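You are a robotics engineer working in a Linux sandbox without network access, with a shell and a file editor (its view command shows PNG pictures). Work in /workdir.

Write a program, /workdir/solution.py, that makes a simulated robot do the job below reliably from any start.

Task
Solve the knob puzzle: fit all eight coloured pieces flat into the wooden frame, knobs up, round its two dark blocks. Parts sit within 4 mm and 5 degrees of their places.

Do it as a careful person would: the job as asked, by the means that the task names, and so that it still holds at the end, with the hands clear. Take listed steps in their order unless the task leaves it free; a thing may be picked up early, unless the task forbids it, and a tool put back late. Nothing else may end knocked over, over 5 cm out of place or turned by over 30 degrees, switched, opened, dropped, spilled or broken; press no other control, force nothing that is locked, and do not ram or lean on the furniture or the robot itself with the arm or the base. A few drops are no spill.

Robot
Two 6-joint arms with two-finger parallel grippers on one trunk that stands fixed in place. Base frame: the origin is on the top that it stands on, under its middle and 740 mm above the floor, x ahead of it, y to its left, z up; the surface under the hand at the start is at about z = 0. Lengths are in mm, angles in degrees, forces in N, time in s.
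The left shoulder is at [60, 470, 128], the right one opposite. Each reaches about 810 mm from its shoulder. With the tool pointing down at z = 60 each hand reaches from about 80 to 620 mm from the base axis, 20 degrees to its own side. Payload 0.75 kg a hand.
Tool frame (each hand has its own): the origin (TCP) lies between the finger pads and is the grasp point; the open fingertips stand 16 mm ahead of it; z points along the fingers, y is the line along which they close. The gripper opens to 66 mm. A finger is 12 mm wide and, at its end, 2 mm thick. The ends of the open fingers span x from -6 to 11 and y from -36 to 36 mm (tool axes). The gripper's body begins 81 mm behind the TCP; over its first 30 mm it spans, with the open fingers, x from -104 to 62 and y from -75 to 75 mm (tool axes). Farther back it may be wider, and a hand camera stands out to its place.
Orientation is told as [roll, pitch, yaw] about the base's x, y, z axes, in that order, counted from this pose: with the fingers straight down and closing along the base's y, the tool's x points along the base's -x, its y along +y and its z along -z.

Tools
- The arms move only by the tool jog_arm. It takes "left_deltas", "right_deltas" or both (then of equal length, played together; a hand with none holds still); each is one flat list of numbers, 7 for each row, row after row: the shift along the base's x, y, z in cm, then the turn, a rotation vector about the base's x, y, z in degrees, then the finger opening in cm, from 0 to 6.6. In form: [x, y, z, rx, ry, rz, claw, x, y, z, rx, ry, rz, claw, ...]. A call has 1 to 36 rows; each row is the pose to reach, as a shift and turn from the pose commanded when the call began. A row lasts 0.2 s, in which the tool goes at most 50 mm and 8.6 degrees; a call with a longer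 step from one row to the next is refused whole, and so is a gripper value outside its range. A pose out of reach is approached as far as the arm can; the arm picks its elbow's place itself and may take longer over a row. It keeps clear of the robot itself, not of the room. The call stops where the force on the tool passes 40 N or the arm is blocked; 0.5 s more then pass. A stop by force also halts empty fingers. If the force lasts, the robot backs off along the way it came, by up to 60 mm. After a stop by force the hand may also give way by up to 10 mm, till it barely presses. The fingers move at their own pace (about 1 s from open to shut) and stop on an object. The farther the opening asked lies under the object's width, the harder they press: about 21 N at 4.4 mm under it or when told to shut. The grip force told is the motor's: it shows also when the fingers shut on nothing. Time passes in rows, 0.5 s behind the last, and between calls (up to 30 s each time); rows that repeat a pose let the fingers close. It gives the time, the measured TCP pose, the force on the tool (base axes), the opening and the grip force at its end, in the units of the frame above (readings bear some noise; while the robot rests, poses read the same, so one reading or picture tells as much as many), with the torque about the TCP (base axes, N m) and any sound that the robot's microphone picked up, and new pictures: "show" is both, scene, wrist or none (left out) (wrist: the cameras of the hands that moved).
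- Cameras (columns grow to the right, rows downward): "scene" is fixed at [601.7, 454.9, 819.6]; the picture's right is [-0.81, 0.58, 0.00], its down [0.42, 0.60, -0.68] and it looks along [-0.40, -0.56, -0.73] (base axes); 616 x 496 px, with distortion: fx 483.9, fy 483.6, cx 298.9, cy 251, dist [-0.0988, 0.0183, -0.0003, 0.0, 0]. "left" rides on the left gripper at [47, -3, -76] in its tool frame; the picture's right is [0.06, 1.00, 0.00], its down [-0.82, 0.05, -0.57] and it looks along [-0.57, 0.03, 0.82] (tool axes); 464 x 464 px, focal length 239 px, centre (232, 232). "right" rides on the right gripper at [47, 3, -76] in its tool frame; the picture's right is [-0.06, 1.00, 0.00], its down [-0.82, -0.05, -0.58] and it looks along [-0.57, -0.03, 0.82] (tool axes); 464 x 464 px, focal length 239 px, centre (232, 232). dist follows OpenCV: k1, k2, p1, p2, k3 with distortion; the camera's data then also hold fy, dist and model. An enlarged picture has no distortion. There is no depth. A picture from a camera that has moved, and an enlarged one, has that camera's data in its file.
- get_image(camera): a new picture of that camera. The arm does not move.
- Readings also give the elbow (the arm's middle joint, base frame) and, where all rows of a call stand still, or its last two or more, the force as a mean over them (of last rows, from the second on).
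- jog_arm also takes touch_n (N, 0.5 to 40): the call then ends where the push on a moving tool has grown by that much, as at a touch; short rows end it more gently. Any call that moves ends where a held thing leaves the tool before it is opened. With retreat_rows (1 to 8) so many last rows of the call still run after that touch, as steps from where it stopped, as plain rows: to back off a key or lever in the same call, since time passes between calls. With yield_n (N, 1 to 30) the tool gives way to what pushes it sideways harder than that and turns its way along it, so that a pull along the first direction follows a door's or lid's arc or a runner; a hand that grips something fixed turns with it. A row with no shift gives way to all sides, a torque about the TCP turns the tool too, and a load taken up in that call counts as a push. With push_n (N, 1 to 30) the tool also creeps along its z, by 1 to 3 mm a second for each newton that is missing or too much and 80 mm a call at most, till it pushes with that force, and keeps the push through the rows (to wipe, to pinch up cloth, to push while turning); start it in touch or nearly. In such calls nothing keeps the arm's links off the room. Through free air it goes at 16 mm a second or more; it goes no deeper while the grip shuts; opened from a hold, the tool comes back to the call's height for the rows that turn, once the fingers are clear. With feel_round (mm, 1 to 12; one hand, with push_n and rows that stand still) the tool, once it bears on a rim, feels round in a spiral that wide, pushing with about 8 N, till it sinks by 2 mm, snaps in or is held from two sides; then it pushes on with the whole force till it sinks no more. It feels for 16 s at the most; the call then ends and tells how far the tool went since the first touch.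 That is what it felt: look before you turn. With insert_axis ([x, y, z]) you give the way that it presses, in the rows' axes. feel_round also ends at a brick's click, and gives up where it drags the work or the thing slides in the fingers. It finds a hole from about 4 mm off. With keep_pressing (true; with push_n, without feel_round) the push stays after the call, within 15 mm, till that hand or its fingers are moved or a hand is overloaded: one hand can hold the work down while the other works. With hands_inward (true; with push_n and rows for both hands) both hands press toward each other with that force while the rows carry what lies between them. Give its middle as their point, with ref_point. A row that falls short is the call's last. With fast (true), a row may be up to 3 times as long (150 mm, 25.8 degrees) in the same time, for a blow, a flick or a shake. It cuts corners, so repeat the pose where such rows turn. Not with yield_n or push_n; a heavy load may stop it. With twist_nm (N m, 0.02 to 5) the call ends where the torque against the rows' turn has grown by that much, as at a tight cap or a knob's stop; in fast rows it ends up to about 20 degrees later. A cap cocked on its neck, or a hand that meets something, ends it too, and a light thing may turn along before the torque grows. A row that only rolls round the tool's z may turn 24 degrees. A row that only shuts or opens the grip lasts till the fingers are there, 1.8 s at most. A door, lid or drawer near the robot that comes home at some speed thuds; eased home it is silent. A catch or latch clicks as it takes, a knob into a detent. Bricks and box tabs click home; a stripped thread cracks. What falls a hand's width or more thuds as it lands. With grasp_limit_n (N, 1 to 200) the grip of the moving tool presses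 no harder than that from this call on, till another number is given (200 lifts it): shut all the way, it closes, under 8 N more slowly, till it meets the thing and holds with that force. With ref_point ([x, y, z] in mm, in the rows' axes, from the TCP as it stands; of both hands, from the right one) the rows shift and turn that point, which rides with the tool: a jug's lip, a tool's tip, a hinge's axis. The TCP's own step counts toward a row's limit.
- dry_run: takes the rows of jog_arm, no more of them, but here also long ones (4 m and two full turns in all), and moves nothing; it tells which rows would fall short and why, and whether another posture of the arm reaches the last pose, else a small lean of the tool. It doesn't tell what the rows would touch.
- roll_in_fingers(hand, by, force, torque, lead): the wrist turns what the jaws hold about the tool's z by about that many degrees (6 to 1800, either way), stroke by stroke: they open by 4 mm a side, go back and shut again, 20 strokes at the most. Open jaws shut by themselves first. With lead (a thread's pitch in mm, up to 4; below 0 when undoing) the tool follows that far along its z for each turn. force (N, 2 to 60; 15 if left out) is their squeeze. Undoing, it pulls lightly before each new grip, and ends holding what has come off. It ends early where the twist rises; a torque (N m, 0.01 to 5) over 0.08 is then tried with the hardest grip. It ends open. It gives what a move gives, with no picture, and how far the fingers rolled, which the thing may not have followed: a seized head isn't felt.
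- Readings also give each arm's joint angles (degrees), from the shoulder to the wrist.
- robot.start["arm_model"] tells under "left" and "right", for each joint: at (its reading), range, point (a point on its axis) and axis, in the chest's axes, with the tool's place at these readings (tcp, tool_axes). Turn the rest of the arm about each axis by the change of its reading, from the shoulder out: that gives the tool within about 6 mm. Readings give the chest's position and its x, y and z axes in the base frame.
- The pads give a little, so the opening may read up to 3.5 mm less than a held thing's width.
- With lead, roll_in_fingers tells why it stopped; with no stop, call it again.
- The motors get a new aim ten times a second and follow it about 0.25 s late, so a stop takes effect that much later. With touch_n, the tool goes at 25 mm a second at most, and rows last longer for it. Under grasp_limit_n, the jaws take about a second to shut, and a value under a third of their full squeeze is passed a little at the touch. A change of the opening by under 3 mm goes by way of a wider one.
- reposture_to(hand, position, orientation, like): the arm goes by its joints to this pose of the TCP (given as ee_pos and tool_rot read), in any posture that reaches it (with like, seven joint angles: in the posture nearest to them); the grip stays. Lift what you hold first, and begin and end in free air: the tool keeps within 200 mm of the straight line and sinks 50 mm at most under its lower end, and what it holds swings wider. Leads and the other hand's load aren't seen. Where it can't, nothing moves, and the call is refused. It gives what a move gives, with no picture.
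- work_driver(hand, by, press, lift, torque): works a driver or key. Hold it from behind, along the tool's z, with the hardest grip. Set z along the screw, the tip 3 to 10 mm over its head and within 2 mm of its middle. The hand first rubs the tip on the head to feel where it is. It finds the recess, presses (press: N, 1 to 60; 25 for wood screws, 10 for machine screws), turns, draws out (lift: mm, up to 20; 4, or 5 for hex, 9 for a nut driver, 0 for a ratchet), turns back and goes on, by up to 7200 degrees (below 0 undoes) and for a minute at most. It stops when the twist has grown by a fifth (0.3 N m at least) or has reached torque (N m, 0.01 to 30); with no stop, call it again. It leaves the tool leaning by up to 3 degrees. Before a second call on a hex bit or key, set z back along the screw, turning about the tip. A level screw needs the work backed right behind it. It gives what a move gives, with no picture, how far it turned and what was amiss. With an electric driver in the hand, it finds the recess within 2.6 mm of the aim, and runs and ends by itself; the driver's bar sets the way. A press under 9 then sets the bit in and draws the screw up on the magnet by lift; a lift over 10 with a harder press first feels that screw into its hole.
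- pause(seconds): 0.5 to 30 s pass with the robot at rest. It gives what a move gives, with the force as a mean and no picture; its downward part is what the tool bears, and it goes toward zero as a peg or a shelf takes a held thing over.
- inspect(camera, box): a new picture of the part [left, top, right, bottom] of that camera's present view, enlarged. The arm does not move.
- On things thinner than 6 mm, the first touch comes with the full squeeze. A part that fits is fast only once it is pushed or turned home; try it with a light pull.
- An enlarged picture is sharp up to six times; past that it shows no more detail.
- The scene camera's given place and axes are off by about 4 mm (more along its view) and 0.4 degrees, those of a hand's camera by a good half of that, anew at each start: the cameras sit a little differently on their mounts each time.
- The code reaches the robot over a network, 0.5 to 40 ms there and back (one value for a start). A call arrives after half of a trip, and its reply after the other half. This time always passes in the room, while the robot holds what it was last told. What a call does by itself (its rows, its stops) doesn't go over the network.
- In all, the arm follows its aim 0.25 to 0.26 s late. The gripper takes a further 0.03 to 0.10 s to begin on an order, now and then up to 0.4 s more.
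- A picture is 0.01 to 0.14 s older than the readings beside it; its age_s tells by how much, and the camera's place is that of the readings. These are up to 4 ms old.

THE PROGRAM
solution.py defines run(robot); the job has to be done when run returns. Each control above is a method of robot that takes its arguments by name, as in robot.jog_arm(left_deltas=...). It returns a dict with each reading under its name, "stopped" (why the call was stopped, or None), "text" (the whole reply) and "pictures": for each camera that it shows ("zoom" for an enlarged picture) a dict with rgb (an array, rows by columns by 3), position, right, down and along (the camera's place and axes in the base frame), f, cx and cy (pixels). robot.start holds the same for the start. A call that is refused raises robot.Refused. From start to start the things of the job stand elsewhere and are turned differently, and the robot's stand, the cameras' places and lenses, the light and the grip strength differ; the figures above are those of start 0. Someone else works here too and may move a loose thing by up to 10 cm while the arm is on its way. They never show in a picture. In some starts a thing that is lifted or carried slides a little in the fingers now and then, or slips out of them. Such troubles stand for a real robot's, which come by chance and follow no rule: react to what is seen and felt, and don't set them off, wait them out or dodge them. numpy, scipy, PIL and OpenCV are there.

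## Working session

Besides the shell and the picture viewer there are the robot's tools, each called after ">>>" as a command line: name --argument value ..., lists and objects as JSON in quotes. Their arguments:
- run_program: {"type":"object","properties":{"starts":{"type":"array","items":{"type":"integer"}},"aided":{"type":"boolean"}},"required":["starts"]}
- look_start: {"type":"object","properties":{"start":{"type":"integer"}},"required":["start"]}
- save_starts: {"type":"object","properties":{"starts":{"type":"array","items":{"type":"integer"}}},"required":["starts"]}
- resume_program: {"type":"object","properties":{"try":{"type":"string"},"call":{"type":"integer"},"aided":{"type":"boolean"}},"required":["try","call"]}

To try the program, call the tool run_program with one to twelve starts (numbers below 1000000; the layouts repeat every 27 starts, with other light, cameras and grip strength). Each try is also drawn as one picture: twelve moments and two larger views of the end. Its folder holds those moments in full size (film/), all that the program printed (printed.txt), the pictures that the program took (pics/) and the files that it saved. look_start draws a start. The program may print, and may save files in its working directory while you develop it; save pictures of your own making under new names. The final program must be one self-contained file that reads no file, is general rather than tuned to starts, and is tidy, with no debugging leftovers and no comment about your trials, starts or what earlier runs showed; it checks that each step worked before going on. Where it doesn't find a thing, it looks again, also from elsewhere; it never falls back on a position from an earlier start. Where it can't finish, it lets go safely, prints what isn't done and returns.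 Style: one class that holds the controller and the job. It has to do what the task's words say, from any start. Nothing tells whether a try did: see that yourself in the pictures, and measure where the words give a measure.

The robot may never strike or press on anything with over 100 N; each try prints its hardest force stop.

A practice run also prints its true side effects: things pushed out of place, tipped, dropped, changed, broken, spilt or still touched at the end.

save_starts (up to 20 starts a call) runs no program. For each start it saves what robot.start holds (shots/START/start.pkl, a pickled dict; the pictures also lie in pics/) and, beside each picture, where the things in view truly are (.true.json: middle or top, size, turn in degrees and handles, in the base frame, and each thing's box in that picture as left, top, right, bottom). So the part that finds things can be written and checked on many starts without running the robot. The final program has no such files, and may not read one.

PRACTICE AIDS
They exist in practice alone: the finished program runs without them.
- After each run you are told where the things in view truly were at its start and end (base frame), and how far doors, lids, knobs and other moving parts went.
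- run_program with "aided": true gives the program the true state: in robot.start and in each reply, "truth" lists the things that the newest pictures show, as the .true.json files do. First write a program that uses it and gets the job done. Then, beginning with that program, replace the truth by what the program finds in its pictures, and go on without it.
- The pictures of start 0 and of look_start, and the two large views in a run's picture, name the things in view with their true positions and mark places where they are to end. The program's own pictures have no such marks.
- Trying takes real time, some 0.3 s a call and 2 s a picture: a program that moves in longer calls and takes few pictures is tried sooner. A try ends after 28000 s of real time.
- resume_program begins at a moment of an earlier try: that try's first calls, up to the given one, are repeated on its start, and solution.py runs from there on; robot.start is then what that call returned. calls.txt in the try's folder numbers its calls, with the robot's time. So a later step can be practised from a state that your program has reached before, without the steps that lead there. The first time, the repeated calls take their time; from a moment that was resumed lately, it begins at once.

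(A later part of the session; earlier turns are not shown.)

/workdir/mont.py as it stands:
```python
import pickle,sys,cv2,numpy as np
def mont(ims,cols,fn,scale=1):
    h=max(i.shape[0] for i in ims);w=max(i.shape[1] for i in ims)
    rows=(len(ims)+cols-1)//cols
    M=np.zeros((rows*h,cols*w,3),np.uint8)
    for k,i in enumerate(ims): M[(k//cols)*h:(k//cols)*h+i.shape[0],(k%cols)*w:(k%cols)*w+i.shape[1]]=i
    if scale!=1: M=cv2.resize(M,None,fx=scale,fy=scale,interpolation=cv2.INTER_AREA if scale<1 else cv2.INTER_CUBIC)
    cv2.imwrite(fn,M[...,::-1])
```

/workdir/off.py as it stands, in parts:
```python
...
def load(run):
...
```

```bash
cd /workdir && cat src/b_models.py src/c_arm.py
```

```text
class KnobPuzzle:
    """The arms' controller, the vision and the job. A step that fails raises RuntimeError."""

    def __init__(self, robot):
        self.robot = robot
        self.arms = {hand: self.new_arm(hand) for hand in SHOULDERS}
        self.read(robot.start)
        for hand, arm in self.arms.items():
            arm.aim = self.forward(hand, arm.joints + self.lead(hand, arm.joints, 0))
        self.models = {name: self.piece_model(name) for name in PIECES}
        self.models["frame"] = self.frame_model()
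        self.table_colours = {}
        self.walls = {}
        self.extent = np.array([480.0, 570.0, 0.0])
        self.tries = dict.fromkeys(PIECES, 0)
        self.setbacks = []
        self.last_seen = {}
        self.places = {}
        self.seated = {}
        self.confirmed = set()

    # ------------------------------------------------------------------ shapes

    @staticmethod
    def cells_of(word):
        """The middles, in the frame, of the tiling's cells that bear this word."""
        rows = [row.split() for row in TILING.strip().splitlines()]
        return [(CELL * (i - 3), CELL * (2.5 - j))
                for j, row in enumerate(rows) for i, entry in enumerate(row) if entry == word]

    @staticmethod
    def rectangle(middle, half, margin):
        """Points along the sides of a rectangle, short of its corners, and their outward normals."""
        points, normals = [], []
        for axis, sign in itertools.product((0, 1), (-1, 1)):
            normal, length = sign * np.eye(2)[axis], half[1 - axis] - margin
            for along in np.linspace(-length, length, int(length) + 1):
                points.append(middle + half[axis] * normal + along * np.eye(2)[1 - axis])
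                normals.append(normal)
        return np.array(points), np.array(normals)

    def piece_model(self, name):
        """A piece as cells, as boxes that block the view, as convex solids and as edges with their side's profile."""
        knob = self.cells_of(name.upper())[0]
        cells = np.array([knob] + self.cells_of(name)) - knob
        points, normals = [], []
        for cell in cells:
            point, normal = self.rectangle(cell, (PIECE_HALF, PIECE_HALF), 2.0)
            outer = norm((cell + CELL * normal)[:, None] - cells, axis=2).min(1) > 1
            points.append(point[outer])
            normals.append(normal[outer])
        boxes = [[(*(np.minimum(a, b) - PIECE_HALF), 0), (*(np.maximum(a, b) + PIECE_HALF), PIECE_TOP - BEVEL / 2)]
                 for a, b in itertools.combinations(cells, 2) if norm(a - b) < CELL + 1]
        profile = np.array([(0, 0), (0, PIECE_TOP - BEVEL), (-BEVEL, PIECE_TOP)])
        rim = KNOB_RADIUS * np.exp(1j * np.pi * np.arange(8) / 4)
        solids = [2 * list(itertools.product(*(np.transpose(box) + (0.5, -0.5)))) for box in boxes]
        solids.append([(point.real, point.imag, z) for point in rim for z in (PIECE_TOP, KNOB_TOP)])
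        return SimpleNamespace(
            cells=cells, boxes=np.array(boxes), solids=np.array(solids), knob=True, top=PIECE_TOP,
            slot=pose((*knob, FRAME_FLOOR)), middle=(cells.min(0) + cells.max(0)) / 2, radius=45.0,
            edges=[(name, np.vstack(points), np.vstack(normals), profile)])

    def frame_model(self):
        (ox, oy), (ix, iy), top = FRAME_OUTER, FRAME_INNER, FRAME_TOP - BEVEL / 2
        boxes = [[(-ox, -oy, 0), (-ix, oy, top)], [(ix, -oy, 0), (ox, oy, top)],
                 [(-ox, -oy, 0), (ox, -iy, top)], [(-ox, iy, 0), (ox, oy, top)]]
        edges = [("frame", *self.rectangle(np.zeros(2), FRAME_OUTER, 9),
                  np.array([(0, 0), (0, FRAME_TOP - 0.6), (-0.6, FRAME_TOP)]))]
        for cell in np.array(self.cells_of("block")):
            boxes.append([(*(cell - BLOCK_HALF), FRAME_FLOOR), (*(cell + BLOCK_HALF), top)])
            edges.append(("block", *self.rectangle(cell, (BLOCK_HALF, BLOCK_HALF), 2.5),
                          np.array([(0, FRAME_FLOOR), (0, FRAME_TOP - BEVEL), (-BEVEL, FRAME_TOP)])))
        return SimpleNamespace(boxes=np.array(boxes), knob=False, top=FRAME_TOP, edges=edges,
                               middle=np.zeros(2), radius=112.0)

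    # ------------------------------------------------------------------ arms

    @staticmethod
    def new_arm(hand):
        """An arm's state: lean and spin correct its readings, bias and drag its friction model."""
        side = 1 if hand == "right" else -1
        mount = pose((47, 2.8 * side, -76))
        mount[:3, :3] = Rotation.from_matrix(
            [[-0.06 * side, -0.817, -0.574], [0.998, -0.049 * side, -0.034 * side], [0, -0.575, 0.818]]).as_matrix()
        return SimpleNamespace(mount=mount, mount_samples=[], lean=np.zeros(3), spin=0.0, tilt_doubt=3.0,
                               bias=np.zeros(6), drag=np.zeros(6), claw=WIDE, parked=False,
                               held=None, grasp=None, grip=None, origin=None)

    @staticmethod
    def inverse(hand, tool):
        """The six joint angles at which the robot reads this tool pose."""
        x, y, z = tool[:3, 3] - HAND_LENGTH * tool[:3, 2] - SHOULDERS[hand]
        azimuth, out, span = np.arctan2(y, x), np.hypot(x, y), norm((x, y, z))
        upper = np.arctan2(z, out) + np.arccos(
            np.clip((UPPER_ARM ** 2 + span ** 2 - FOREARM ** 2) / (2 * UPPER_ARM * span), -1, 1))
        fore = np.arctan2(z - UPPER_ARM * np.sin(upper), out - UPPER_ARM * np.cos(upper))
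        forearm = pose(turn=(0, 0, np.degrees(azimuth))) @ pose(turn=(0, -np.degrees(fore), 0))
        wrist = (forearm.T @ tool @ pose(turn=(0, -90, 0)))[:3, :3]
        angles = np.degrees([azimuth, np.pi / 2 - upper, upper - fore, np.arctan2(wrist[1, 0], -wrist[2, 0]),
                             np.arccos(np.clip(wrist[0, 0], -1, 1)), np.arctan2(wrist[0, 1], wrist[0, 2])])
        return angles + (0, -ELBOW_BEND, ELBOW_BEND, 0, 0, 0)

    @staticmethod
    def forward(hand, joints):
        """The tool pose that the robot reads at these joint angles."""
        return (pose(SHOULDERS[hand], (0, 0, joints[0])) @ pose(turn=(0, joints[1] + ELBOW_BEND - 90, 0))
                @ pose((UPPER_ARM, 0, 0), (0, joints[2] - ELBOW_BEND, 0)) @ pose(turn=(joints[3], 0, 0))
                @ pose((FOREARM, 0, 0), (0, joints[4], 0)) @ pose(turn=(joints[5], 0, 0))
                @ pose((HAND_LENGTH, 0, 0), (0, 90, 0)))

    @staticmethod
    def heading(hand, position):
        """The direction from an arm's shoulder to a position."""
        return np.degrees(np.arctan2(*(position - SHOULDERS[hand])[1::-1]))

    def tool_for(self, hand, joints):
        """The tool's true pose at these joint angles: the wrist leans and spins against its readings."""
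        arm, tool = self.arms[hand], self.forward(hand, joints)
        lean = apply(lying(0, 0, self.heading(hand, tool[:3, 3])), arm.lean)
        return turned(tool, lean, tool[:3, 3]) @ lying(0, 0, arm.spin)

    def joints_for(self, hand, tool):
        arm = self.arms[hand]
        lean = apply(lying(0, 0, self.heading(hand, tool[:3, 3])), arm.lean)
        return self.inverse(hand, turned(tool, -lean, tool[:3, 3]) @ lying(0, 0, -arm.spin))

    def read(self, reply):
        for hand, arm in self.arms.items():
            if hand + "_ee_pos" in reply:
                tool = pose(reply[hand + "_ee_pos"])
                tool[:3, :3] = Rotation.from_euler("xyz", reply[hand + "_tool_rot"], degrees=True).as_matrix()
                arm.joints = self.inverse(hand, tool @ TOOL_DOWN)
                arm.opening, arm.angles = reply[hand + "_opening"], reply[hand + "_joint angles"]

    def tool(self, hand):
        return self.tool_for(hand, self.arms[hand].joints)

    def rows(self, hand, aims):
        """Commanded poses as the flat list that jog_arm takes."""
        arm, rows, last = self.arms[hand], [], np.zeros(3)
        for aim in aims:
            turn = turn_of(aim @ inv(arm.aim))
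            last = min(turn, turn * (1 - 360 / max(norm(turn), 1e-9)) if norm(last) > 90 else turn,
                       key=lambda option: norm(option - last))
            rows += [*(aim - arm.aim)[:3, 3] / 10, *last, arm.claw]
        return [float(value) for value in rows]

    def send(self, hand, aims):
        """Command these poses one after the other, in rows that are short enough."""
        arm, steps = self.arms[hand], []
        for start, end in zip([arm.aim] + aims, aims):
            shift, turn = (end - start)[:3, 3], turn_of(end @ inv(start))
            count = int(max(norm(shift) / 48, norm(turn) / 8.4)) + 1
            steps += [pose(shift * part) @ turned(start, turn * part, start[:3, 3])
                      for part in np.arange(1, count + 1) / count]
        while steps:
            count = 1
            while count < min(len(steps), 36) and norm(turn_of(steps[count] @ inv(arm.aim))) < 165:
                count += 1
            reply = self.robot.jog_arm(**{hand + "_deltas": self.rows(hand, steps[:count])})
            self.read(reply)
            arm.aim, steps = steps[count - 1], steps[count:]
            if reply["stopped"] or "out of reach" in reply["text"]:
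                arm.aim = self.forward(hand, arm.joints)
                raise RuntimeError(f"the {hand} arm was stopped: {reply['stopped'] or 'out of reach'}")

    def anchor(self, hand):
        """Command the present aim outright, so that the robot's aim and this program's agree."""
        arm = self.arms[hand]
        angles = Rotation.from_matrix((arm.aim @ TOOL_DOWN)[:3, :3]).as_euler("xyz", degrees=True)
        self.read(self.robot.reposture_to(hand=hand, position=arm.aim[:3, 3].tolist(), orientation=angles.tolist(),
                                          like=list(arm.angles)))
        arm.bias[:] = 0

    def lead(self, hand, joints, way):
        """How far the command must lead the joints to move them one way (1, -1) or to hold them (0)."""
        arm, stretch = self.arms[hand], np.sin(np.radians(joints[1] + ELBOW_BEND))
        sag = np.array([0, -0.68 - 0.72 * stretch, -0.6, 0, 0, 0])
        friction = np.array([0.27, 0.45 + 0.45 * max(stretch, 0), 0.38 - 0.16 * stretch, 0.1, 0.12, 0.23])
        return sag + arm.bias + way * friction * (1 + arm.drag)

    def follow(self, hand, path, learn=True):
        """Lead the joints along a path against their friction, and learn from where they stop."""
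        arm = self.arms[hand]
        ways = np.clip(np.diff(np.vstack([arm.joints, path]), axis=0) * len(path) / 0.05, -1, 1)
        aims = [self.forward(hand, joints + self.lead(hand, joints, way)) for joints, way in zip(path, ways)]
        goal, way = path[-1], ways[-1]
        rest, arm.parked = self.lead(hand, goal, 0), False
        self.send(hand, aims + aims[-1:] * 2 + [self.forward(hand, goal + rest)])
        if learn:
            miss = np.clip(goal - arm.joints, -0.6, 0.6)
            friction = (self.lead(hand, goal, 1) - rest) / (1 + arm.drag)
            arm.bias = np.clip(arm.bias + np.array([0.2, 0.45, 0.25, 0.15, 0.2, 0.2]) * miss, -0.7, 0.7)
            arm.drag = np.clip(arm.drag + 0.12 * miss * way / friction, -0.7, 1.5)

    def set_claw(self, hand, claw):
        arm = self.arms[hand]
        arm.claw = claw
        self.send(hand, [arm.aim] * 2)

    def leg(self, hand, start, end, step, arc=False):
        """Poses from start to end, straight or round the shoulder, turning as the wrist's range allows."""
        first, last = self.joints_for(hand, start), self.joints_for(hand, end)
        spin = (last - first) @ (1, 0, 0, 0, 0, -1)
        spin += wrap(yaw_of(end @ inv(start)) - spin)
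        swing = turn_of(pose(turn=(0, 0, -spin)) @ end @ inv(start))
        shift = (end - start)[:3, 3]
        count = int(1.5 * max(norm(shift) / step, np.hypot(spin, norm(swing)) / 7)) + 1
        a, b = (complex(*(place[:3, 3] - SHOULDERS[hand])[:2]) for place in (start, end))
        poses = []
        for part in (1 - np.cos(np.pi * np.arange(1, count + 1) / count)) / 2:
            place = pose(turn=(0, 0, spin * part)) @ pose(turn=swing * part) @ start
            place[:3, 3] = start[:3, 3] + shift * part
            if arc:
                point = a * (b / a) ** part
                place[:2, 3] = SHOULDERS[hand][:2] + (point.real, point.imag)
            poses.append(place)
        return poses

    def move(self, hand, goal, step=12.0, learn=True):
        """Go straight to a pose."""
        path = self.leg(hand, self.tool(hand), goal, step)
        self.follow(hand, [self.joints_for(hand, place) for place in path], learn)

    def error(self, hand, goal, point):
        """The shift of a point of the tool, and the turn, that are missing to the goal."""
        tool = self.tool(hand)
        return np.r_[apply(goal, point) - apply(tool, point), turn_of(goal @ inv(tool))]

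    def trim(self, hand, goal, point, learn=True):
        """Correct a small error with as few joints as will do, since each one that slips adds scatter."""
        joints, error = self.arms[hand].joints, self.error(hand, goal, point)
        for free, axes in (([3, 4, 5], [0, 1, 5]), ([1, 3, 4, 5], [0, 1, 2, 5])):
            nudges = np.eye(6)[free]
            effect = np.array([self.error(hand, self.tool_for(hand, joints + nudge), point) for nudge in nudges]).T
            change = np.linalg.solve(effect[axes], error[axes])
            left = error - effect @ change
            if abs(left[2]) < 1 and norm(left[3:5]) < 1.4 and abs(change).max() < 3:
                return self.follow(hand, [joints + np.where(abs(change) > 0.07, change, 0) @ nudges], learn)
        self.move(hand, goal, learn=learn)

    def settle(self, hand, goal, point, tolerance):
        """Bring a point of the tool to within about the tolerance of its goal, in plan and in yaw."""
        for trims, slack in enumerate(tolerance * np.linspace(1, 2, 10)):
            error = self.error(hand, goal, point)
            if norm(error[:2]) < slack and abs(error[5]) < slack and norm(error[2:5] / (1 + slack)) < 1:
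                return
            if trims > 1 and norm(error[:3]) > 5:
                raise RuntimeError(f"something is in the {hand} hand's way")
            self.trim(hand, goal, point)
```

```bash
cd /workdir && cat src/d_vision.py
```

```text
    # ------------------------------------------------------------------ pictures

    def view(self, camera, box=None):
        """A new picture, or an enlarged part, with the camera's pose and with the table's colour made grey."""
        if camera in self.arms:
            self.read(self.robot.pause(seconds=0.5))
        if box is None:
            picture = self.robot.get_image(camera=camera)["pictures"][camera]
        else:
            picture = self.robot.inspect(camera=camera, box=[int(edge) for edge in box])["pictures"]["zoom"]
        return self.as_view(camera, picture)

    def as_view(self, camera, picture):
        image = np.array(picture["rgb"], np.float32)
        view = SimpleNamespace(camera=camera, size=np.array(image.shape[1::-1]), arm=self.arms.get(camera),
                               focal=np.array([picture["f"], picture.get("fy", picture["f"])]),
                               centre=np.array([picture["cx"], picture["cy"]]) - 0.5)
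        if picture.get("dist") is not None:
            lens = np.array([[view.focal[0], 0, view.centre[0]], [0, view.focal[1], view.centre[1]], [0, 0, 1]])
            image = cv2.undistort(image, lens, np.array(picture["dist"], float))
        if view.arm:
            view.pose, view.opening = self.tool(camera) @ view.arm.mount, view.arm.opening
        else:
            view.pose = pose(picture["position"])
            view.pose[:3, :3] = Rotation.from_matrix(
                np.array([picture["right"], picture["down"], picture["along"]], float).T).as_matrix()
        view.image = image
        if camera not in self.table_colours:
            colours, seen = self.from_above(view, np.arange(100, 620, 5), np.arange(-560, 150, 5), 0)
            colours = colours[seen & (colours.min(2) > 0.65 * colours.max(2))]
            bright = colours.sum(1) > 0.55 * np.percentile(colours.sum(1), 80)
            self.table_colours[camera] = np.median(colours[bright], axis=0)
        view.image = image / self.table_colours[camera]
        return view

    def zoom(self, view, place, model):
        """An enlarged picture of a thing that lies at about this place in the view."""
        ring = [(*(model.middle + (model.radius + 14) * np.array([np.cos(a), np.sin(a)])), model.top)
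                for a in np.arange(12) * np.pi / 6]
        pixels = self.project(view, apply(place, ring))
        low = np.clip(pixels.min(0), 0, view.size - 40)
        return self.view(view.camera, [*low, *np.clip(pixels.max(0), low + 40, view.size)])

    @staticmethod
    def project(view, points):
        local = apply(inv(view.pose), points)
        return local[:, :2] / np.maximum(local[:, 2:], 1) * view.focal + view.centre

    @staticmethod
    def at_fingertips(view, pixels):
        """Where the rays through these pixels cross the plane of the fingertips, in tool axes."""
        mount = view.arm.mount
        rays = np.c_[(pixels - view.centre) / view.focal, np.ones(len(pixels))] @ mount[:3, :3].T
        return mount[:3, 3] + rays * (TIP_Z - mount[2, 3]) / np.maximum(rays[:, 2:], 0.05)

    def in_sight(self, view, pixels, border=0):
        """Which pixels lie in the picture and beside the fingers."""
        inside = (pixels >= border).all(1) & (pixels <= view.size - 1 - border).all(1)
        if view.arm:
            x, y, _ = self.at_fingertips(view, pixels).T
            aside = abs(y) - view.opening / 2
            inside &= (x > TIP_CORNER[0] + 3 - 0.28 * aside) | ((aside < -2) & (x > -150))
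        return inside

    def from_above(self, view, xs, ys, height):
        """The picture laid onto a level grid, and which of the grid's points it shows."""
        x, y = np.meshgrid(xs, ys)
        pixels = self.project(view, np.c_[x.ravel(), y.ravel(), np.full(x.size, height)])
        grid = pixels.astype(np.float32).reshape(*x.shape, 2)
        return cv2.remap(view.image, grid, None, cv2.INTER_LINEAR), self.in_sight(view, pixels).reshape(x.shape)

    @staticmethod
    def likeness(kind, colours):
        """How much these colours look like a surface of this kind, from 0 to 1."""
        hue, saturation, value = np.moveaxis(cv2.cvtColor(np.float32(colours), cv2.COLOR_RGB2HSV), 2, 0)
        red, green, blue = np.moveaxis(colours + 0.01, 2, 0)
        if kind == "white":
            return (ramp((0.25 - saturation) / 0.08) * ramp((red / blue - 1.075) / 0.05)
                    * ramp((red / green - 1) / 0.04) * ramp((value - 0.55) / 0.2))
        if kind == "block":
            return ramp(-np.log(value + 0.05))
        middle, spread, palest, deepest = TINTS[kind]
        return (ramp((spread - abs(wrap(hue - middle))) / (0.6 * spread)) * ramp((value - 0.17) / 0.1)
                * ramp((saturation - palest) / 0.14) * ramp((deepest - saturation) / 0.14))

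    def find_mount(self, view):
        """Correct the hand camera's place by the corners of the open fingertips in its picture."""
        arm, rays, corners = view.arm, [], []
        brightness = cv2.resize(view.image.max(2), None, fx=3, fy=3, interpolation=cv2.INTER_CUBIC)
        dark = cv2.morphologyEx(np.uint8(brightness < 0.48), cv2.MORPH_OPEN, np.ones((3, 3)))
        labels = cv2.connectedComponents(dark)[1]
        for side in (-1, 1):
            corner = np.array([TIP_CORNER[0], side * (view.opening / 2 + TIP_CORNER[1]), TIP_Z])
            u, v = 3 * self.project(view, apply(self.tool(view.camera), [corner + (-2, 8 * side, -21)]))[0]
            pixels = (np.argwhere((labels == labels[int(v), int(u)]) & (dark > 0))[:, ::-1] - 1) / 3
            points = self.at_fingertips(view, pixels)
            points = points[norm(points - corner, axis=1) < 14]
            if not len(points):
                return
            reach = points @ (1, -0.8 * side, 0)
            ray = points[reach > reach.max() - 0.2].mean(0) - arm.mount[:3, 3]
            rays.append(np.eye(3) - np.outer(ray, ray) / (ray @ ray))
            corners.append(rays[-1] @ corner)
        position, misfit = np.linalg.lstsq(np.vstack(rays), np.concatenate(corners), rcond=None)[:2]
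        if misfit.sum() < 0.35 and norm(position - self.new_arm(view.camera).mount[:3, 3]) < 16:
            arm.mount_samples.append(position)
            arm.mount[:3, 3] = np.median(arm.mount_samples, axis=0)
            view.pose = self.tool(view.camera) @ arm.mount

    def find_walls(self, view):
        """Find the walls ahead and to the right by the shaded line at their foot."""
        far = np.arange(560, 860, 2)
        for axis, xs, ys in ((0, far, np.arange(-560, 100, 4)), (1, np.arange(200, 600, 4), -far)):
            colours, seen = self.from_above(view, xs, ys, 0)
            shade = np.where(seen, np.log(colours.mean(2) + 0.01), np.nan)
            shade = shade.T if axis else shade
            dip = np.ma.masked_invalid((shade[:, :-12] + shade[:, 12:]) / 2 - shade[:, 6:-6])
            depth = np.ma.median(dip, axis=0).filled(0) * (dip.count(0) > 12)
            if depth.max() > 0.05:
                self.walls.setdefault(axis, far[6 + depth.argmax()])

    # ------------------------------------------------------------------ finding things

    def footprint(self, name, points):
        """The weight with which these points of a thing's own plane speak for it (1) or against it (below 0)."""
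        def within(cells):
            return (abs(points[..., None, :] - np.reshape(cells, (-1, 2))).max(-1) < CELL / 2).any(-1)

        if name != "frame":
            return np.float32(within(self.models[name].cells))
        filled = [cell + self.models[piece].slot[:2, 3] for piece in self.seated for cell in self.models[piece].cells]
        return np.float32((abs(points) < FRAME_OUTER).all(-1) - 3 * within(self.cells_of("block")) - within(filled))

    def search(self, view, name, around, radius, height=0.0, yaw_gap=25):
        """The four flat poses within the radius whose outline best matches the thing's colour in the view."""
        model, pitch = self.models[name], 3.0 if name == "frame" else 2.0
        own = np.arange(-model.radius - 16, model.radius + 16.1, pitch)
        span = np.arange(own[0] - radius, own[-1] + radius, pitch)
        colours, seen = self.from_above(view, around[0] + span, around[1] + span, height + model.top / 2)
        likeness = self.likeness(name, colours)
        seen &= (colours.max(2) > 0.42) | (likeness > 0.5) | (name == "frame")
        evidence = np.float32((2 * likeness - 1) * seen)
        eye = view.pose[:3, 3] - (*around[:2], height)
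        grid, slant = np.stack(np.meshgrid(own, own), -1), eye[:2] / eye[2] * model.top / 2
        yaws, scores = np.arange(0, 360, 8), []
        for yaw in yaws:
            axes = lying(0, 0, yaw)[:2, :2]
            weights = sum(self.footprint(name, (grid + side * slant) @ axes + model.middle) for side in (-1, 1))
            weights = np.clip(weights, -2, 1)
            weights -= 0.6 * (cv2.dilate(weights, np.ones((9, 9))) > 0) * (weights == 0)
            scores.append(cv2.matchTemplate(evidence, np.float32(weights / abs(weights).sum()), cv2.TM_CCORR))
        scores, best = np.array(scores), []
        while len(best) < 4 and scores.max() > 0.08:
            turn, row, column = np.unravel_index(scores.argmax(), scores.shape)
            middle = around[:2] + pitch * np.array([column, row]) - radius
            best.append(lying(*middle, yaws[turn], height) @ pose((*-model.middle, 0)))
            scores[abs(wrap(yaws - yaws[turn])) <= yaw_gap,
                   max(0, row - 25):row + 25, max(0, column - 25):column + 25] = -1
        return best

    @staticmethod
    def hidden(boxes, knob, place, eye, points, reach=0.995):
        """Which lines of sight from the eye to these points cut the boxes or the knob of a thing at this place."""
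        back = inv(place)
        origin = apply(back, eye)
        rays = apply(back, points) - origin + 1e-9
        times = (boxes[None] - origin) / rays[:, None, None]
        enter, leave = times.min(2).max(2), times.max(2).min(2)
        cut = ((enter < leave) & (enter < reach)).any(1)
        if knob:
            limits = np.sort((np.array([PIECE_TOP, KNOB_TOP]) - origin[2]) / rays[:, 2:], axis=1)
            time = np.clip(-(rays[:, :2] @ origin[:2]) / (rays[:, :2] ** 2).sum(1), *limits.T)
            cut |= (norm(origin[:2] + time[:, None] * rays[:, :2], axis=1) < KNOB_RADIUS + 1) & (time < reach)
        return cut

    def outline(self, view, name, place, others):
        """The visible outline of a thing, or of the frame with its pieces: kinds, points, normals, pixels per mm.

        The near sides of a piece mirror what stands by, so each point comes twice: on the whole body's outline
        and on its top's. Pieces that are sunk in the frame, among dark gaps, form kinds of their own.
        """
        parts = {name: place}
        if name == "frame":
            parts.update({piece: place @ seat for piece, seat in self.seated.items()})
        eye, found, things = view.pose[:3, 3], [], {**others, **parts}
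        for part, where in parts.items():
            model, origin = self.models[part], apply(inv(where), eye)
            sunk = bool(model.knob and "frame" in things and tilt_of(where) < 15 and all(
                abs(apply(inv(things["frame"]), where[:3, 3])) < (*FRAME_INNER, FRAME_TOP - 2)))
            for kind, feet, normals, profile in model.edges:
                facing = ((origin[:2] - feet) * normals).sum(1, keepdims=True)
                bulge = (profile[:, 0] - facing) / (origin[2] - profile[:, 1])
                corners = (profile[first + bulge[:, first:].argmax(1)] for first in (0, int(model.knob)))
                pairs = np.stack([apply(where, np.c_[feet + normals * at[:, :1], at[:, 1]]) for at in corners], 1)
                points, outward = pairs[:, int(sunk)], normals @ where[:3, :2].T
                inside, outside = points - 1.2 * outward, points + (0.3 if model.knob else 3) * outward
                pixels = self.project(view, points)
                clear = (self.in_sight(view, pixels, 6)
                         & ~self.hidden(model.boxes, model.knob, where, eye, points + 1.2 * outward, 1 if sunk else 9)
                         & ~self.hidden(model.boxes[:0], model.knob, where, eye, inside))
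                for other, there in things.items():
                    if other != part and clear.any():
                        cut = self.hidden(self.models[other].boxes, other != "frame", there, eye,
                                          np.vstack([inside, outside]))
                        clear &= ~cut.reshape(2, -1).any(0)
                along = self.project(view, points + np.cross(where[:3, 2], outward)) - pixels
                across = along[:, ::-1] * (-1, 1) / (norm(along, axis=1, keepdims=True) + 1e-9)
                scale = ((self.project(view, points + outward) - pixels) * across).sum(1)
                columns = (np.full(len(points), "sunk " * sunk + kind), apply(inv(place), pairs),
                           across * np.sign(scale)[:, None], abs(scale))
                found.append([column[clear] for column in columns])
        return [np.concatenate(column) for column in zip(*found)]

    def find_edges(self, view, kind, pixels, normals, reach):
        """How far along their normals the edges lie from these pixels; infinitely far where there is none."""
        offsets = np.arange(-reach - 4, reach + 4.1, 0.5)
        colours = 0
        for aside in (-1.5, 0, 1.5):
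            grid = (pixels + aside * normals[:, ::-1] * (-1, 1))[:, None] + offsets[:, None] * normals[:, None]
            colours += cv2.remap(view.image, np.float32(grid), None, cv2.INTER_LINEAR,
                                 borderMode=cv2.BORDER_REPLICATE) / 3
        step = np.clip(np.arange(3, -3.1, -0.5), -1, 1)[None] / 5.5
        likeness, value = self.likeness(kind.split()[-1], colours), colours.max(2)
        if kind.startswith("sunk"):
            likeness *= ramp((value / ((likeness * value).max(1, keepdims=True) + 0.01) - 0.48) / 0.3)
        strength = cv2.filter2D(likeness, -1, step, borderType=cv2.BORDER_REPLICATE)
        if kind == "block":
            strength *= 2.5 * self.likeness("frame", np.roll(colours, -6, 1))
        rows = np.arange(len(pixels))
        index = 8 + (strength * np.exp(-0.35 * (offsets / reach) ** 2))[:, 8:-8].argmax(1)
        found = strength[rows, index] > 0.35
        if kind.startswith("sunk"):
            window = likeness[rows[:, None], index[:, None] + np.arange(-4, 5)]
            return np.where(found, offsets[index] + window.sum(1) / (window.max(1) + 1e-6) / 2 - 2.25, np.inf)
        for _ in range(2):
            window = colours[rows[:, None], index[:, None] + np.arange(-5, 6)]
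            window -= window[:, -1:].copy()
            share = (window * window[:, :1]).sum((1, 2)) / ((window[:, 0] ** 2).sum(1) + 1e-6)
            edge = offsets[index] + share / 2 - 2.75
            index = np.clip(index + np.clip(np.round(2 * (edge - offsets[index])), -2, 2).astype(int),
                            5, len(offsets) - 6)
        return np.where(found & (abs(edge - offsets[index]) < 1.5), edge, np.inf)

    @staticmethod
    def sensitivity(view, place, points, normals):
        """How these outline points move along their normals in the picture as the thing shifts and turns."""
        seen = inv(view.pose) @ place
        local = apply(seen, points)
        slope = np.c_[normals, -(normals * local[:, :2]).sum(1) / local[:, 2]] * view.focal[0] / local[:, 2:]
        slope = slope @ seen[:3, :3]
        return np.c_[slope, np.radians(np.cross(points, slope))]

    def match_edges(self, view, name, place, others, reach):
        """Pair a thing's outline with the view's edges that lie within reach of it."""
        kinds, pairs, normals, scale = self.outline(view, name, place, others)
        unit, twofold = np.median(np.r_[scale, 1]), norm(pairs[:, 0] - pairs[:, 1], axis=1) > 1
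        pixels = self.project(view, apply(place, pairs.reshape(-1, 3))).reshape(-1, 2, 2)
        edges, slack = np.full((len(pairs), 2), np.inf), np.zeros(len(pairs))
        for kind in set(kinds):
            slack[kinds == kind] = max(1, 0.4 * unit) * (1.7 if kind.startswith("sunk") else 1)
            for column, some in enumerate((kinds == kind, (kinds == kind) & twofold)):
                if some.any():
                    edges[some, column] = self.find_edges(view, kind, pixels[some, column], normals[some],
                                                          max(2, round(reach * unit)))
        choice = np.arange(len(pairs)), (abs(edges) + (0, 0.2 * unit)).argmin(1)
        found = np.isfinite(edges[choice])
        return SimpleNamespace(view=view, points=pairs[choice], normals=normals, found=found, slack=slack, unit=unit,
                               targets=pixels[choice] + np.where(found, edges[choice], 0)[:, None] * normals)

    def converge(self, views, name, place, guess, doubt, others, reaches):
        """Draw a thing's outline from this place onto the edges in the views, and rate the match."""
        prior = np.diag(1 / np.square(np.array(doubt, float)))
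        for reach in reaches:
            matches = [self.match_edges(view, name, place, others, reach) for view in views]
            if sum(len(match.points) for match in matches) < 8:
                return SimpleNamespace(place=guess, share=0.0, count=0, score=0.0, doubt=np.array(doubt))
            for width in reach / 2.0 ** np.arange(1, 6):
                drift = inv(guess) @ place
                system, pull, misfit = prior, -prior @ np.r_[drift[:3, 3], turn_of(drift)], []
                for match in matches:
                    pixels = self.project(match.view, apply(place, match.points))
                    misses = ((match.targets - pixels) * match.normals).sum(1)
                    slopes = self.sensitivity(match.view, place, match.points, match.normals)
                    spread = np.maximum(0.6 * match.slack, width * match.unit)
                    weights = match.found / (1 + (misses / spread) ** 2) ** 2 / (1.2 * match.slack) ** 2
                    system, pull = system + slopes.T @ (slopes * weights[:, None]), pull + slopes.T @ (weights * misses)
                    misfit = np.r_[misfit, np.where(match.found, abs(misses) / match.slack, 9)]
                change = np.linalg.solve(system, pull)
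                place = place @ pose(change[:3], change[3:])
        share = (misfit < 1).mean()
        return SimpleNamespace(place=place, share=share, count=(misfit < 1).sum(),
                               score=share * np.exp(-misfit ** 2).sum(), doubt=np.sqrt(np.diag(inv(system))))

    def fit(self, views, name, guess, doubt, others=None, reaches=(6, 4, 2.5, 1.5, 1)):
        """Fit a thing's outline to the views, from a guess with this doubt in each of its six axes."""
        fits = []
        for x, y in ((0, 0), (1, 0), (-1, 0), (0, 1), (0, -1)):
            start = guess @ pose(0.7 * reaches[0] * np.array([x, y, 0]))
            fits.append(self.converge(views, name, start, guess, doubt, others or {}, reaches))
            if fits[-1].share > 0.9:
                break
        return max(fits, key=lambda fit: fit.score)

    def refit(self, views, name, guess, doubt, others=None):
        """Fit a piece near a guess, or freely tilted and raised where that matches clearly better."""
        near = self.fit(views, name, guess, doubt, others)
        free = self.fit(views, name, guess, np.maximum(doubt, (6, 6, 8, 8, 8, 10)), others, (10, 6, 4, 2.5, 1.5, 1))
        return free if free.score > 1.3 * near.score + 3 else near

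    def tilt_doubt(self, view):
        """By how much a view's tilt may be wrong: the wrist's readings err more as the tool leans."""
        if not view.arm:
            return 0.4
        return view.arm.tilt_doubt + (180 - tilt_of(self.tool(view.camera))) / 15

    def locate(self, view, name, around, radius, heights=(0,), others=None):
        """The best fit of a thing that lies within the radius of a point, or None."""
        guesses = [guess for height in heights for guess in self.search(view, name, around, radius, height)]
        if name in self.places:
            guesses.append(self.places[name] if tilt_of(self.places[name]) > 8 else levelled(self.places[name]))
        tilt, fit = self.tilt_doubt(view), self.fit if name == "frame" else self.refit
        fits = [fit([view], name, guess, (20, 20, 8 if view.arm else 1, tilt, tilt, 10), others) for guess in guesses]
        best = max(fits, key=lambda fit: fit.score, default=None)
        return best if best and best.share > 0.55 and best.count > (80 if name == "frame" else 25) else None

    def silhouette(self, name, place, eye, grid):
        """Where a piece shows its body (1) and its knob (2) when it is cast from the eye onto a level grid."""
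        rays = apply(place, self.models[name].solids) - eye
        points = (eye[:2] + rays[..., :2] * (SEATED_TOP - eye[2]) / rays[..., 2:] - grid[:, 0]) / np.diff(grid)[:, 0]
        *body, knob = (cv2.convexHull(solid) for solid in np.int32(16 * points))
        layers = [(hull, 1) for hull in body] + [(knob, 2)]
        mask = np.zeros((grid.shape[1],) * 2, np.uint8)
        for hull, label in layers[::1 if (eye - place[:3, 3]) @ place[:3, 2] > PIECE_TOP else -1]:
            cv2.fillConvexPoly(mask, hull, label, shift=4)
        return mask

    def locate_fallen(self, views, name, around):
        """The pose, however tilted, in which a piece near a point best covers its colour in two views, or None."""
        model, grid = self.models[name], around[:2, None] + np.arange(-150, 150, 3)
        patches = sum(cv2.GaussianBlur(self.likeness(name, colours) * seen, None, 5)
                      for colours, seen in (self.from_above(view, *grid, SEATED_TOP) for view in views))
        if np.max(patches) < 0.2:
            return None
        spot = grid[(0, 1), np.unravel_index(patches.argmax(), patches.shape)[::-1]]
        grid = spot[:, None] + np.arange(-90, 90, 1.25)
        evidence = [[(2 * self.likeness(kind, colours) - 1) * seen for kind in (name, "frame")]
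                    for colours, seen in (self.from_above(view, *grid, SEATED_TOP) for view in views)]

        def rated(place):
            score = 40 * min(0, apply(place, model.solids)[..., 2].min() + 6)
            for view, (body, knob) in zip(views, evidence):
                mask = self.silhouette(name, place, view.pose[:3, 3], grid)
                score += body[mask == 1].sum() + 0.5 * knob[mask == 2].sum()
            return score, place

        chance, middle = np.random.default_rng(self.tries[name]), pose((*model.middle, PIECE_TOP / 2))
        turns = [*Rotation.random(476, chance).as_rotvec(degrees=True), *((0, 0, yaw) for yaw in range(0, 360, 10))]
        climbers = [rated(pose((*spot, SEATED_TOP), turn) @ inv(middle)) for turn in turns]
        for spread in np.geomspace(8, 0.7, 8):
            for index in np.arange(4000) % len(climbers):
                step = pose(*chance.normal(0, (spread, 2 * spread), (3, 2)).T * chance.random())
                rival = rated(climbers[index][1] @ middle @ step @ inv(middle))
                climbers[index] = max(climbers[index], rival, key=FIRST)
            climbers = sorted(climbers, key=FIRST)[len(climbers) // 2:]
        score, place = climbers[-1]
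        return place if score > 400 else None
```

```bash
cd /workdir && cat t42.py; echo ------; cat t43.py; echo -----; cat ed.py; echo ----; cat stub_dev.py; cat rep.sh; cat seg.sh; cat dev.py
```

```text
from off import *
p=new(); p.walls={0:644,1:700}; p.extent=np.array([480,570,16.]); p.places={}
place=lying(134.5,-570.5,-3)
print('leeway/wall gap (true) for tool, lookout; rows yaw, cols lean')
leans=(-42,-36,-29,-22,-15,-8,0,8,15,22,29,36,42)
print('    ',*[f'{l:>11d}' for l in leans])
for yaw in range(0,360,12):
    row=[]
    for lean in leans:
        t=place@p.inset('right',place)@p.grasp_pose(yaw,lean); j=p.joints_for('right',t)
        ok=min((j-JOINT_LOW).min(),(JOINT_HIGH-j).min())>0
        lw=min(p.leeway('right',x) for x in (t,raised(t,62),p.lookout('right',t))); cl=min(p.clearance('right',x) for x in (t,raised(t,62)))+20
        row.append(f'{lw:5.0f}/{cl:<4.0f} ' if ok and lw>-22 and cl>0 else '     .     ')
    if any('/' in r for r in row): print(f'{yaw:4d}',*row)
------
import glob,re,numpy as np
R=[]
for f in sorted(glob.glob('runs/02[5-9]_*/dev.txt')+glob.glob('runs/03[0-37]_*/dev.txt')):
    T=open(f).read()
    a=re.search(r'locate scene frame \[(\S+) (\S+) .*TRUE\[\s*(\S+)\s+(\S+)',T); o=re.search(r'OVERVIEW \[(\S+) (\S+) .*(\{.*\})',T)
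    if not(a and o): continue
    s=np.array(a.groups(),float); h=np.array(o.groups()[:2],float); W=eval(o.group(3))
    if np.hypot(*(s[:2]-h))>30: continue
    for ax,w in W.items():
        true=min((640,690,740) if ax==0 else (600,650,700),key=lambda t:abs(t-w)); sg=1 if ax==0 else -1
        R.append((ax,w-true,w-true+sg*(h[ax]-s[ax]),w-true+sg*(s[2+ax]-s[ax])))
        if abs(R[-1][1])>11 or abs(R[-1][2])>11: print(f,R[-1])
R=np.array(R)
for ax in (0,1):
    r=R[R[:,0]==ax,1:]; print(ax,len(r),'mean',r.mean(0).round(1),'sd',r.std(0).round(1),'min',r.min(0).round(0),'max',r.max(0).round(0))
-----
def sub(f,*pairs):
    s=open(f).read()
    for a,b in pairs:
        assert s.count(a)==1,(f,a,s.count(a))
        s=s.replace(a,b)
    open(f,'w').write(s)
def between(f,a,b,new):
    s=open(f).read(); i=s.index(a); j=s.index(b,i) if b else len(s)
    open(f,'w').write(s[:i]+new+s[j:])
----
import sys
sys.path.insert(0,'/workdir')
from dev import run
# usage: sh rep.sh 024
for d in runs/$1_start*; do echo "== $d $(tail -1 $d/printed.txt)"; grep "TROUBLE\|UNSEATED\|SAYS\|Traceback" $d/dev.txt | grep -v "stops so far\|sh0.00 n0" | cut -c1-190 | head -${2:-12}; echo "   dry fails $(grep -c 'dry:' $d/dev.txt), lowers $(grep -c LOWER $d/dev.txt), spots $(grep -c SPOT $d/dev.txt)"; done
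# usage: sh seg.sh 026_start23 from to
grep -v "stops so far\|fit frame_view\|   seat \|locate right frame\|dry:" runs/$1/dev.txt | awk -v a=$2 -v b=$3 '$1>=a && $1<=b' | cut -c1-${4:-175}
import pickle,traceback,copy,os,sys,time
import main
from main import *
from vis import knob_of
np.set_printoptions(suppress=True,linewidth=200,precision=1)
def short(T): return f'[{T[0,3]:.1f} {T[1,3]:.1f} {T[2,3]:.1f} y{yaw_of(T):.1f} t{tilt_of(T):.1f}]'
def fs(f): return f'{short(f.place)} sh{f.share:.2f} n{f.count} sc{f.score:.0f}' if f else 'None'
class Spy:
    def __init__(s,r): s.r=r; s.start=r.start; s.n=0; s.truth={}; s.t=0; s.note(r.start); s.last=None
    def note(s,x):
        for t in x.get('truth',[]) or []:
            if 'puzzle' in t['name']: s.truth[t['name'].split()[0].replace('wooden','frame')]=dict(t,n=s.n)
        s.t=x.get('t',s.t)
    def __getattr__(s,k):
        f=getattr(s.r,k)
        if not callable(f) or isinstance(f,type): return f
        def g(**kw):
            x=f(**kw); s.n+=1; s.note(x)
            if k=='jog_arm':
                s.last=x
                extra=[l for l in x['text'].split('\n') if l and not l.startswith(('t:','left_','right_','chest','truth')) and 'joints allow' not in l]
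                if extra: OUT(f'{s.n:4d} SAYS',' | '.join(extra)[:250])
            if k=='dry_run' and 'fall short' in x['text']: OUT(f'   dry: {x["text"][:200]}')
            return x
        return g
LOG=open('dev.txt','w')
def OUT(*a): print(*a,file=LOG,flush=True)
main.print=lambda t: None if t.startswith('Looking') else print(t)
class Dev(KnobPuzzle):
    keep=[]; trail=[]
    def P(s,*a): OUT(f'{s.robot.n:4d}',*a)
    def tr(s,name):
        t=s.robot.truth.get(name)
        return f"TRUE{np.array(knob_of(t))} z{t['foot_top_z'][0]:.0f} t{t['tilt']}"+('' if t['n']>=s.robot.n-1 else ' old') if t else ''
    def as_view(s,camera,picture):
        v=super().as_view(camera,picture); v.rgb=picture['rgb']; v.n=s.robot.n; return v
    def fit(s,views,name,guess,doubt,others=None,*a,**k):
        f=super().fit(views,name,guess,doubt,others,*a,**k); view=views[-1]
        fr=sys._getframe(1); caller=fr.f_code.co_name
        if caller=='refit': caller=fr.f_back.f_back.f_code.co_name
        s.trail.append(f)
        if caller in('sight','frame_view'): s.P('    fit',caller,fs(f),np.round(f.doubt[:3],2).tolist())
        vs=[{**{a:b for a,b in v.__dict__.items() if a!='image'},'arm':copy.copy(v.arm)} for v in views]
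        s.keep.append(dict(view=vs[-1],views=vs,name=name,guess=guess,doubt=doubt,others=others,fit=f,caller=caller,tb=s.table_colours[view.camera],seated=dict(s.seated),truth=s.robot.truth.get(name),frame=s.places.get('frame')))
        return f
    def refit(s,view,name,*a,**k):
        f=super().refit(view,name,*a,**k); c=sys._getframe(1).f_code.co_name; n,fr=s.trail[-2:]
        if c in('pick','check_grip'): s.P('   ',c,name,fs(f),'FREE' if f is fr else 'near',f'{fr.score/(n.score+1e-9):.2f} t{tilt_of(fr.place):.1f}',s.tr(name))
        return f
    def seat_of(s,view,name):
        r=super().seat_of(view,name); fl,fr=s.trail[-2:]; S=inv(s.places['frame']@s.models[name].slot)
        s.P('    seat' if r is not None else '    UNSEATED',name,fs(SimpleNamespace(**{**fl.__dict__,'place':S@fl.place})),f'aside{s.out_of_slot(name,fl.place)[0]:.1f} free',short(S@fr.place),f'up{s.out_of_slot(name,fr.place)[1]:.1f} {fr.score/(fl.score+1e-9):.2f}',s.tr(name)); return r
    def sight(s,name,*a,**k):
        r=super().sight(name,*a,**k); d=inv(r)@s.held_at('right')
        if sys._getframe(1).f_locals.get('_') is not None: s.P('  SIGHT',short(d),'aside %.1f up %.1f'%s.out_of_slot(name,s.held_at('right')),s.tr(name))
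        return r
    def locate(s,view,name,*a,**k):
        f=super().locate(view,name,*a,**k); s.P('  locate',view.camera,name,fs(f),s.tr(name)); return f
    def locate_fallen(s,views,name,around):
        r=super().locate_fallen(views,name,around); s.P('  FALLEN',sys._getframe(1).f_code.co_name,name,short(r) if r is not None else None,s.tr(name)); return r
    def topple(s,name):
        s.P('TOPPLE',name,short(s.places[name])); super().topple(name); s.P('  toppled',s.tr(name))
    def plan_grasp(s,name,*a,**k):
        t=time.process_time(); p=super().plan_grasp(name,*a,**k); s.P('PLAN',name,p.hand,p.yaw,f'lean {turn_of(pose(turn=(0,0,-p.yaw))@p.grasp@TOOL_DOWN)[1]:.0f}',p.direct,f'{p.cost:.1f} cpu{time.process_time()-t:.0f}'); return p
    def free_spot(s,hand):
        t=time.process_time(); p=super().free_spot(hand); s.P('SPOT',short(p),f'cpu{time.process_time()-t:.0f}'); return p
    def overview(s,*a,**k):
        super().overview(*a,**k); ar=s.arms['right']; s.P('OVERVIEW',short(s.places['frame']),ar.lean,round(ar.spin,1),ar.mount[:3,3],{a:int(b) for a,b in s.walls.items()},'seated',len(s.seated),'bias',np.round(ar.bias,2).tolist(),'drag',ar.drag)
    def settle(s,hand,goal,point,tol):
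        n=s.robot.n; super().settle(hand,goal,point,tol)
        if tol<.9 or s.robot.n-n>4: s.P('    settle',tol,s.robot.n-n,s.error(hand,goal,point))
    def lower(s,hand,place,*a):
        s.lowering=place; s.steps=[]
        try: super().lower(hand,place,*a)
        finally: s.lowering=None
        s.P('  LOWER',s.arms[hand].held,*s.steps)
    def trim(s,hand,goal,*a,**k):
        super().trim(hand,goal,*a,**k)
        if getattr(s,'lowering',None) is not None:
            d=inv(s.lowering)@s.tool(hand)@s.arms[hand].grip; s.steps.append(f"({d[0,3]:.1f} {d[1,3]:.1f} {d[2,3]:.1f} F{s.robot.last[hand+'_ft_force'][2]:.0f})")
    def advance(s):
        try: return super().advance()
        except Exception as e: s.P('TROUBLE',repr(e)); isinstance(e,RuntimeError) or OUT(traceback.format_exc()); raise
    def recover(s):
        try: return super().recover()
        except Exception as e: s.P('TROUBLE in recover',repr(e)); isinstance(e,RuntimeError) or OUT(traceback.format_exc()); raise
def run(robot,cls=Dev):
    k=cls(Spy(robot))
    try: k.solve()
    except Exception: OUT(traceback.format_exc()); print(traceback.format_exc()[-400:])
    print('seated',len(k.seated),'calls',k.robot.n)
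    if os.path.exists('/workdir/KEEP'): pickle.dump(k.keep,open('fits.pkl','wb'))
```

```bash
cd /workdir && cat off.py; cat vis.py | head -40; ls shots | tr '\n' ' '; ls shots/14; python3 - <<'E'
import json
print(json.dumps(json.load(open(__import__('glob').glob('/workdir/shots/14/pics/*scene*.true.json')[0])))[:1500])
E
```

```text
import pickle,copy
from main import *
from mont import mont
np.set_printoptions(suppress=True,linewidth=200,precision=2)
def short(T): return f'[{T[0,3]:.1f} {T[1,3]:.1f} {T[2,3]:.1f} y{yaw_of(T):.1f} t{tilt_of(T):.1f}]'
START=pickle.load(open('shots/0/start.pkl','rb'))
def new(): return KnobPuzzle(SimpleNamespace(start=START))
def load(run):
    K=pickle.load(open(f'runs/{run}/fits.pkl','rb')); V={}
    for k in K:
        vs=k.get('views',[k['view']]); k['views']=[]
        for v in vs:
            if v['n'] not in V: V[v['n']]=np.float32(v['rgb'])/k['tb']
            k['views'].append(SimpleNamespace(**v,image=V[v['n']]))
        k['view']=k['views'][-1]; k['n']=k['view'].n
    return K
def residuals(p,view,name,place,others,reach=1.5):
    kinds,pairs,normals,scale=p.outline(view,name,place,others or {})
    E=np.zeros((len(kinds),2))
    for kind in set(kinds):
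        s=kinds==kind
        for c in (0,1): E[s,c]=p.find_edges(view,kind,p.project(view,apply(place,pairs[s,c])),normals[s],max(2,round(reach*np.median(scale))))
    c=abs(E).argmin(1); r=np.arange(len(c)); e=E[r,c]; f=np.isfinite(e); points=pairs[r,c]
    return kinds,points,p.project(view,apply(place,points)),normals,scale,np.where(f,e,0),f
def draw(p,view,items,others,k=2,gain=1.3):
    im=cv2.resize(np.uint8(np.clip(view.rgb*gain,0,255)),None,fx=k,fy=k,interpolation=cv2.INTER_CUBIC)
    for name,place in items.items():
        kinds,points,pixels,normals,scale,e,f=residuals(p,view,name,place,others)
        for (u,v),ee,ff in zip(pixels,e,f):
            cv2.circle(im,(int((u+.5)*k*16-8),int((v+.5)*k*16-8)),20,(0,255,0) if ff and abs(ee)<1 else (255,0,255) if ff else (0,255,255),-1,cv2.LINE_AA,4)
    return im
import numpy as np, cv2
from scipy.spatial.transform import Rotation as Rot
from puz import SH
G=dict(H=12.,gap=.5,bev=1.5,kr=6.5,ktop=32.,floor=10.,rim=18.,inx=70.6,iny=60.6,rbev=1.5,obev=.6,blk=9.5,btop=18.,bbev=1.5,ox=86.,oy=76.)
TINT={'red':(2.4,9,.45,1.01),'blue':(214,25,.25,1.01),'yellow':(43,7,.6,1.01),'green':(123,35,.22,1.01),'orange':(20,6,.63,1.01),
      'pink':(343,10,.35,1.01),'purple':(276,25,.22,1.01),'wood':(29.5,8,.28,.66)}
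def pose(p=(0,0,0),R=np.eye(3)):
    T=np.eye(4);T[:3,:3]=R;T[:3,3]=p;return T
def rv(v): return Rot.from_rotvec(np.array(v,float),degrees=True).as_matrix()
def logR(R): return Rot.from_matrix(R).as_rotvec(degrees=True)
def flat(x,y,yaw,z=0): return pose((x,y,z),rv((0,0,yaw)))
inv=np.linalg.inv
def app(T,P): return np.asarray(P,float)@T[:3,:3].T+T[:3,3]
def camT(p):
    R=np.array([p['right'],p['down'],p['along']],float).T
    return pose(p['position'],Rot.from_matrix(R).as_matrix())
def pix(p,Q): return Q[:,:2]/Q[:,2:]*[p['f'],p.get('fy',p['f'])]+[p['cx']-.5,p['cy']-.5]
def sides(cells,pitch,gap,step=2.,keep=2.5):
    P=[];N=[]
    cs=set(cells)
    for c in cells:
        for n in [(1,0),(0,1),(-1,0),(0,-1)]:
            if (c[0]+n[0],c[1]+n[1]) in cs: continue
            t=(-n[1],n[0]); ends=[]
            for sg in (-1,1):
                a=(c[0]+sg*t[0],c[1]+sg*t[1])
                straight=a in cs and (a[0]+n[0],a[1]+n[1]) not in cs
                ends.append(sg*(pitch/2-(step/2 if straight else keep)))
            for s in np.arange(ends[0],ends[1]+.01,step):
                P.append(np.array(c)*pitch+np.array(n)*(pitch/2-gap)+s*np.array(t));N.append(n)
    return np.array(P,float),np.array(N,float)
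def rect(hx,hy,keep,step=2.5,c=(0,0)):
    P=[];N=[]
    for n in [(1,0),(0,1),(-1,0),(0,-1)]:
        a,b=(hx,hy) if n[0] else (hy,hx)
        for s in np.linspace(keep-b,b-keep,int(2*(b-keep)/step)+1):
            P.append(np.array(c)+a*np.array(n)+s*np.array([-n[1],n[0]]));N.append(n)
    return np.array(P,float),np.array(N,float)
def piece(name):
    c,k=SH[name]; cells=[(x-k[0],y-k[1]) for x,y in c]; g=G
0 1 10 11 12 13 14 15 16 17 18 19 2 20 21 22 23 24 25 26 3 4 5 6 7 8 9 pics
start.pkl
{"time_s": 0.0, "things": [{"name": "wooden puzzle frame", "centre": [403.0, -288.0, 9.0], "size": [172.0, 152.0, 18.0], "yaw": -36.0, "tilt": 0, "foot_top_z": [0.0, 18.0], "box": [160, 168, 244, 222]}, {"name": "red puzzle piece", "centre": [359.0, -35.0, 16.0], "size": [59.0, 39.0, 32.0], "yaw": -88.0, "tilt": 0, "foot_top_z": [0.0, 32.0], "box": [209, 248, 226, 271]}, {"name": "blue puzzle piece", "centre": [80.0, -279.0, 16.0], "size": [39.0, 79.0, 32.0], "yaw": 88.0, "tilt": 0, "foot_top_z": [0.0, 32.0], "box": [305, 177, 335, 194]}, {"name": "yellow puzzle piece", "centre": [328.0, -610.0, 16.0], "size": [39.0, 59.0, 32.0], "yaw": 10.0, "tilt": 0, "foot_top_z": [0.0, 32.0], "box": [222, 123, 237, 138]}, {"name": "green puzzle piece", "centre": [179.0, -137.0, 16.0], "size": [79.0, 39.0, 32.0], "yaw": -110.0, "tilt": 0, "foot_top_z": [0.0, 32.0], "box": [277, 213, 300, 238]}, {"name": "orange puzzle piece", "centre": [236.0, -523.0, 16.0], "size": [59.0, 59.0, 32.0], "yaw": 157.0, "tilt": 0, "foot_top_z": [0.0, 32.0], "box": [251, 133, 271, 150]}, {"name": "pink puzzle piece", "centre": [136.0, 16.0, 16.0], "size": [59.0, 59.0, 32.0], "yaw": -161.0, "tilt": 0, "foot_top_z": [0.0, 32.0], "box": [296, 256, 327, 279]}, {"name": "purple puzzle piece", "centre": [144.0, -581.0, 16.0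], "size": [39.0, 79.0, 32.0], "yaw": -3.0, "tilt": 0, "foot_top_z": [0.0, 32.0], "box": [280, 124, 293, 140]}, {"name": "white puzzle piece", "centre": [235.0, 6.0, 16.0], "size": [59.0, 59.0, 32.
```

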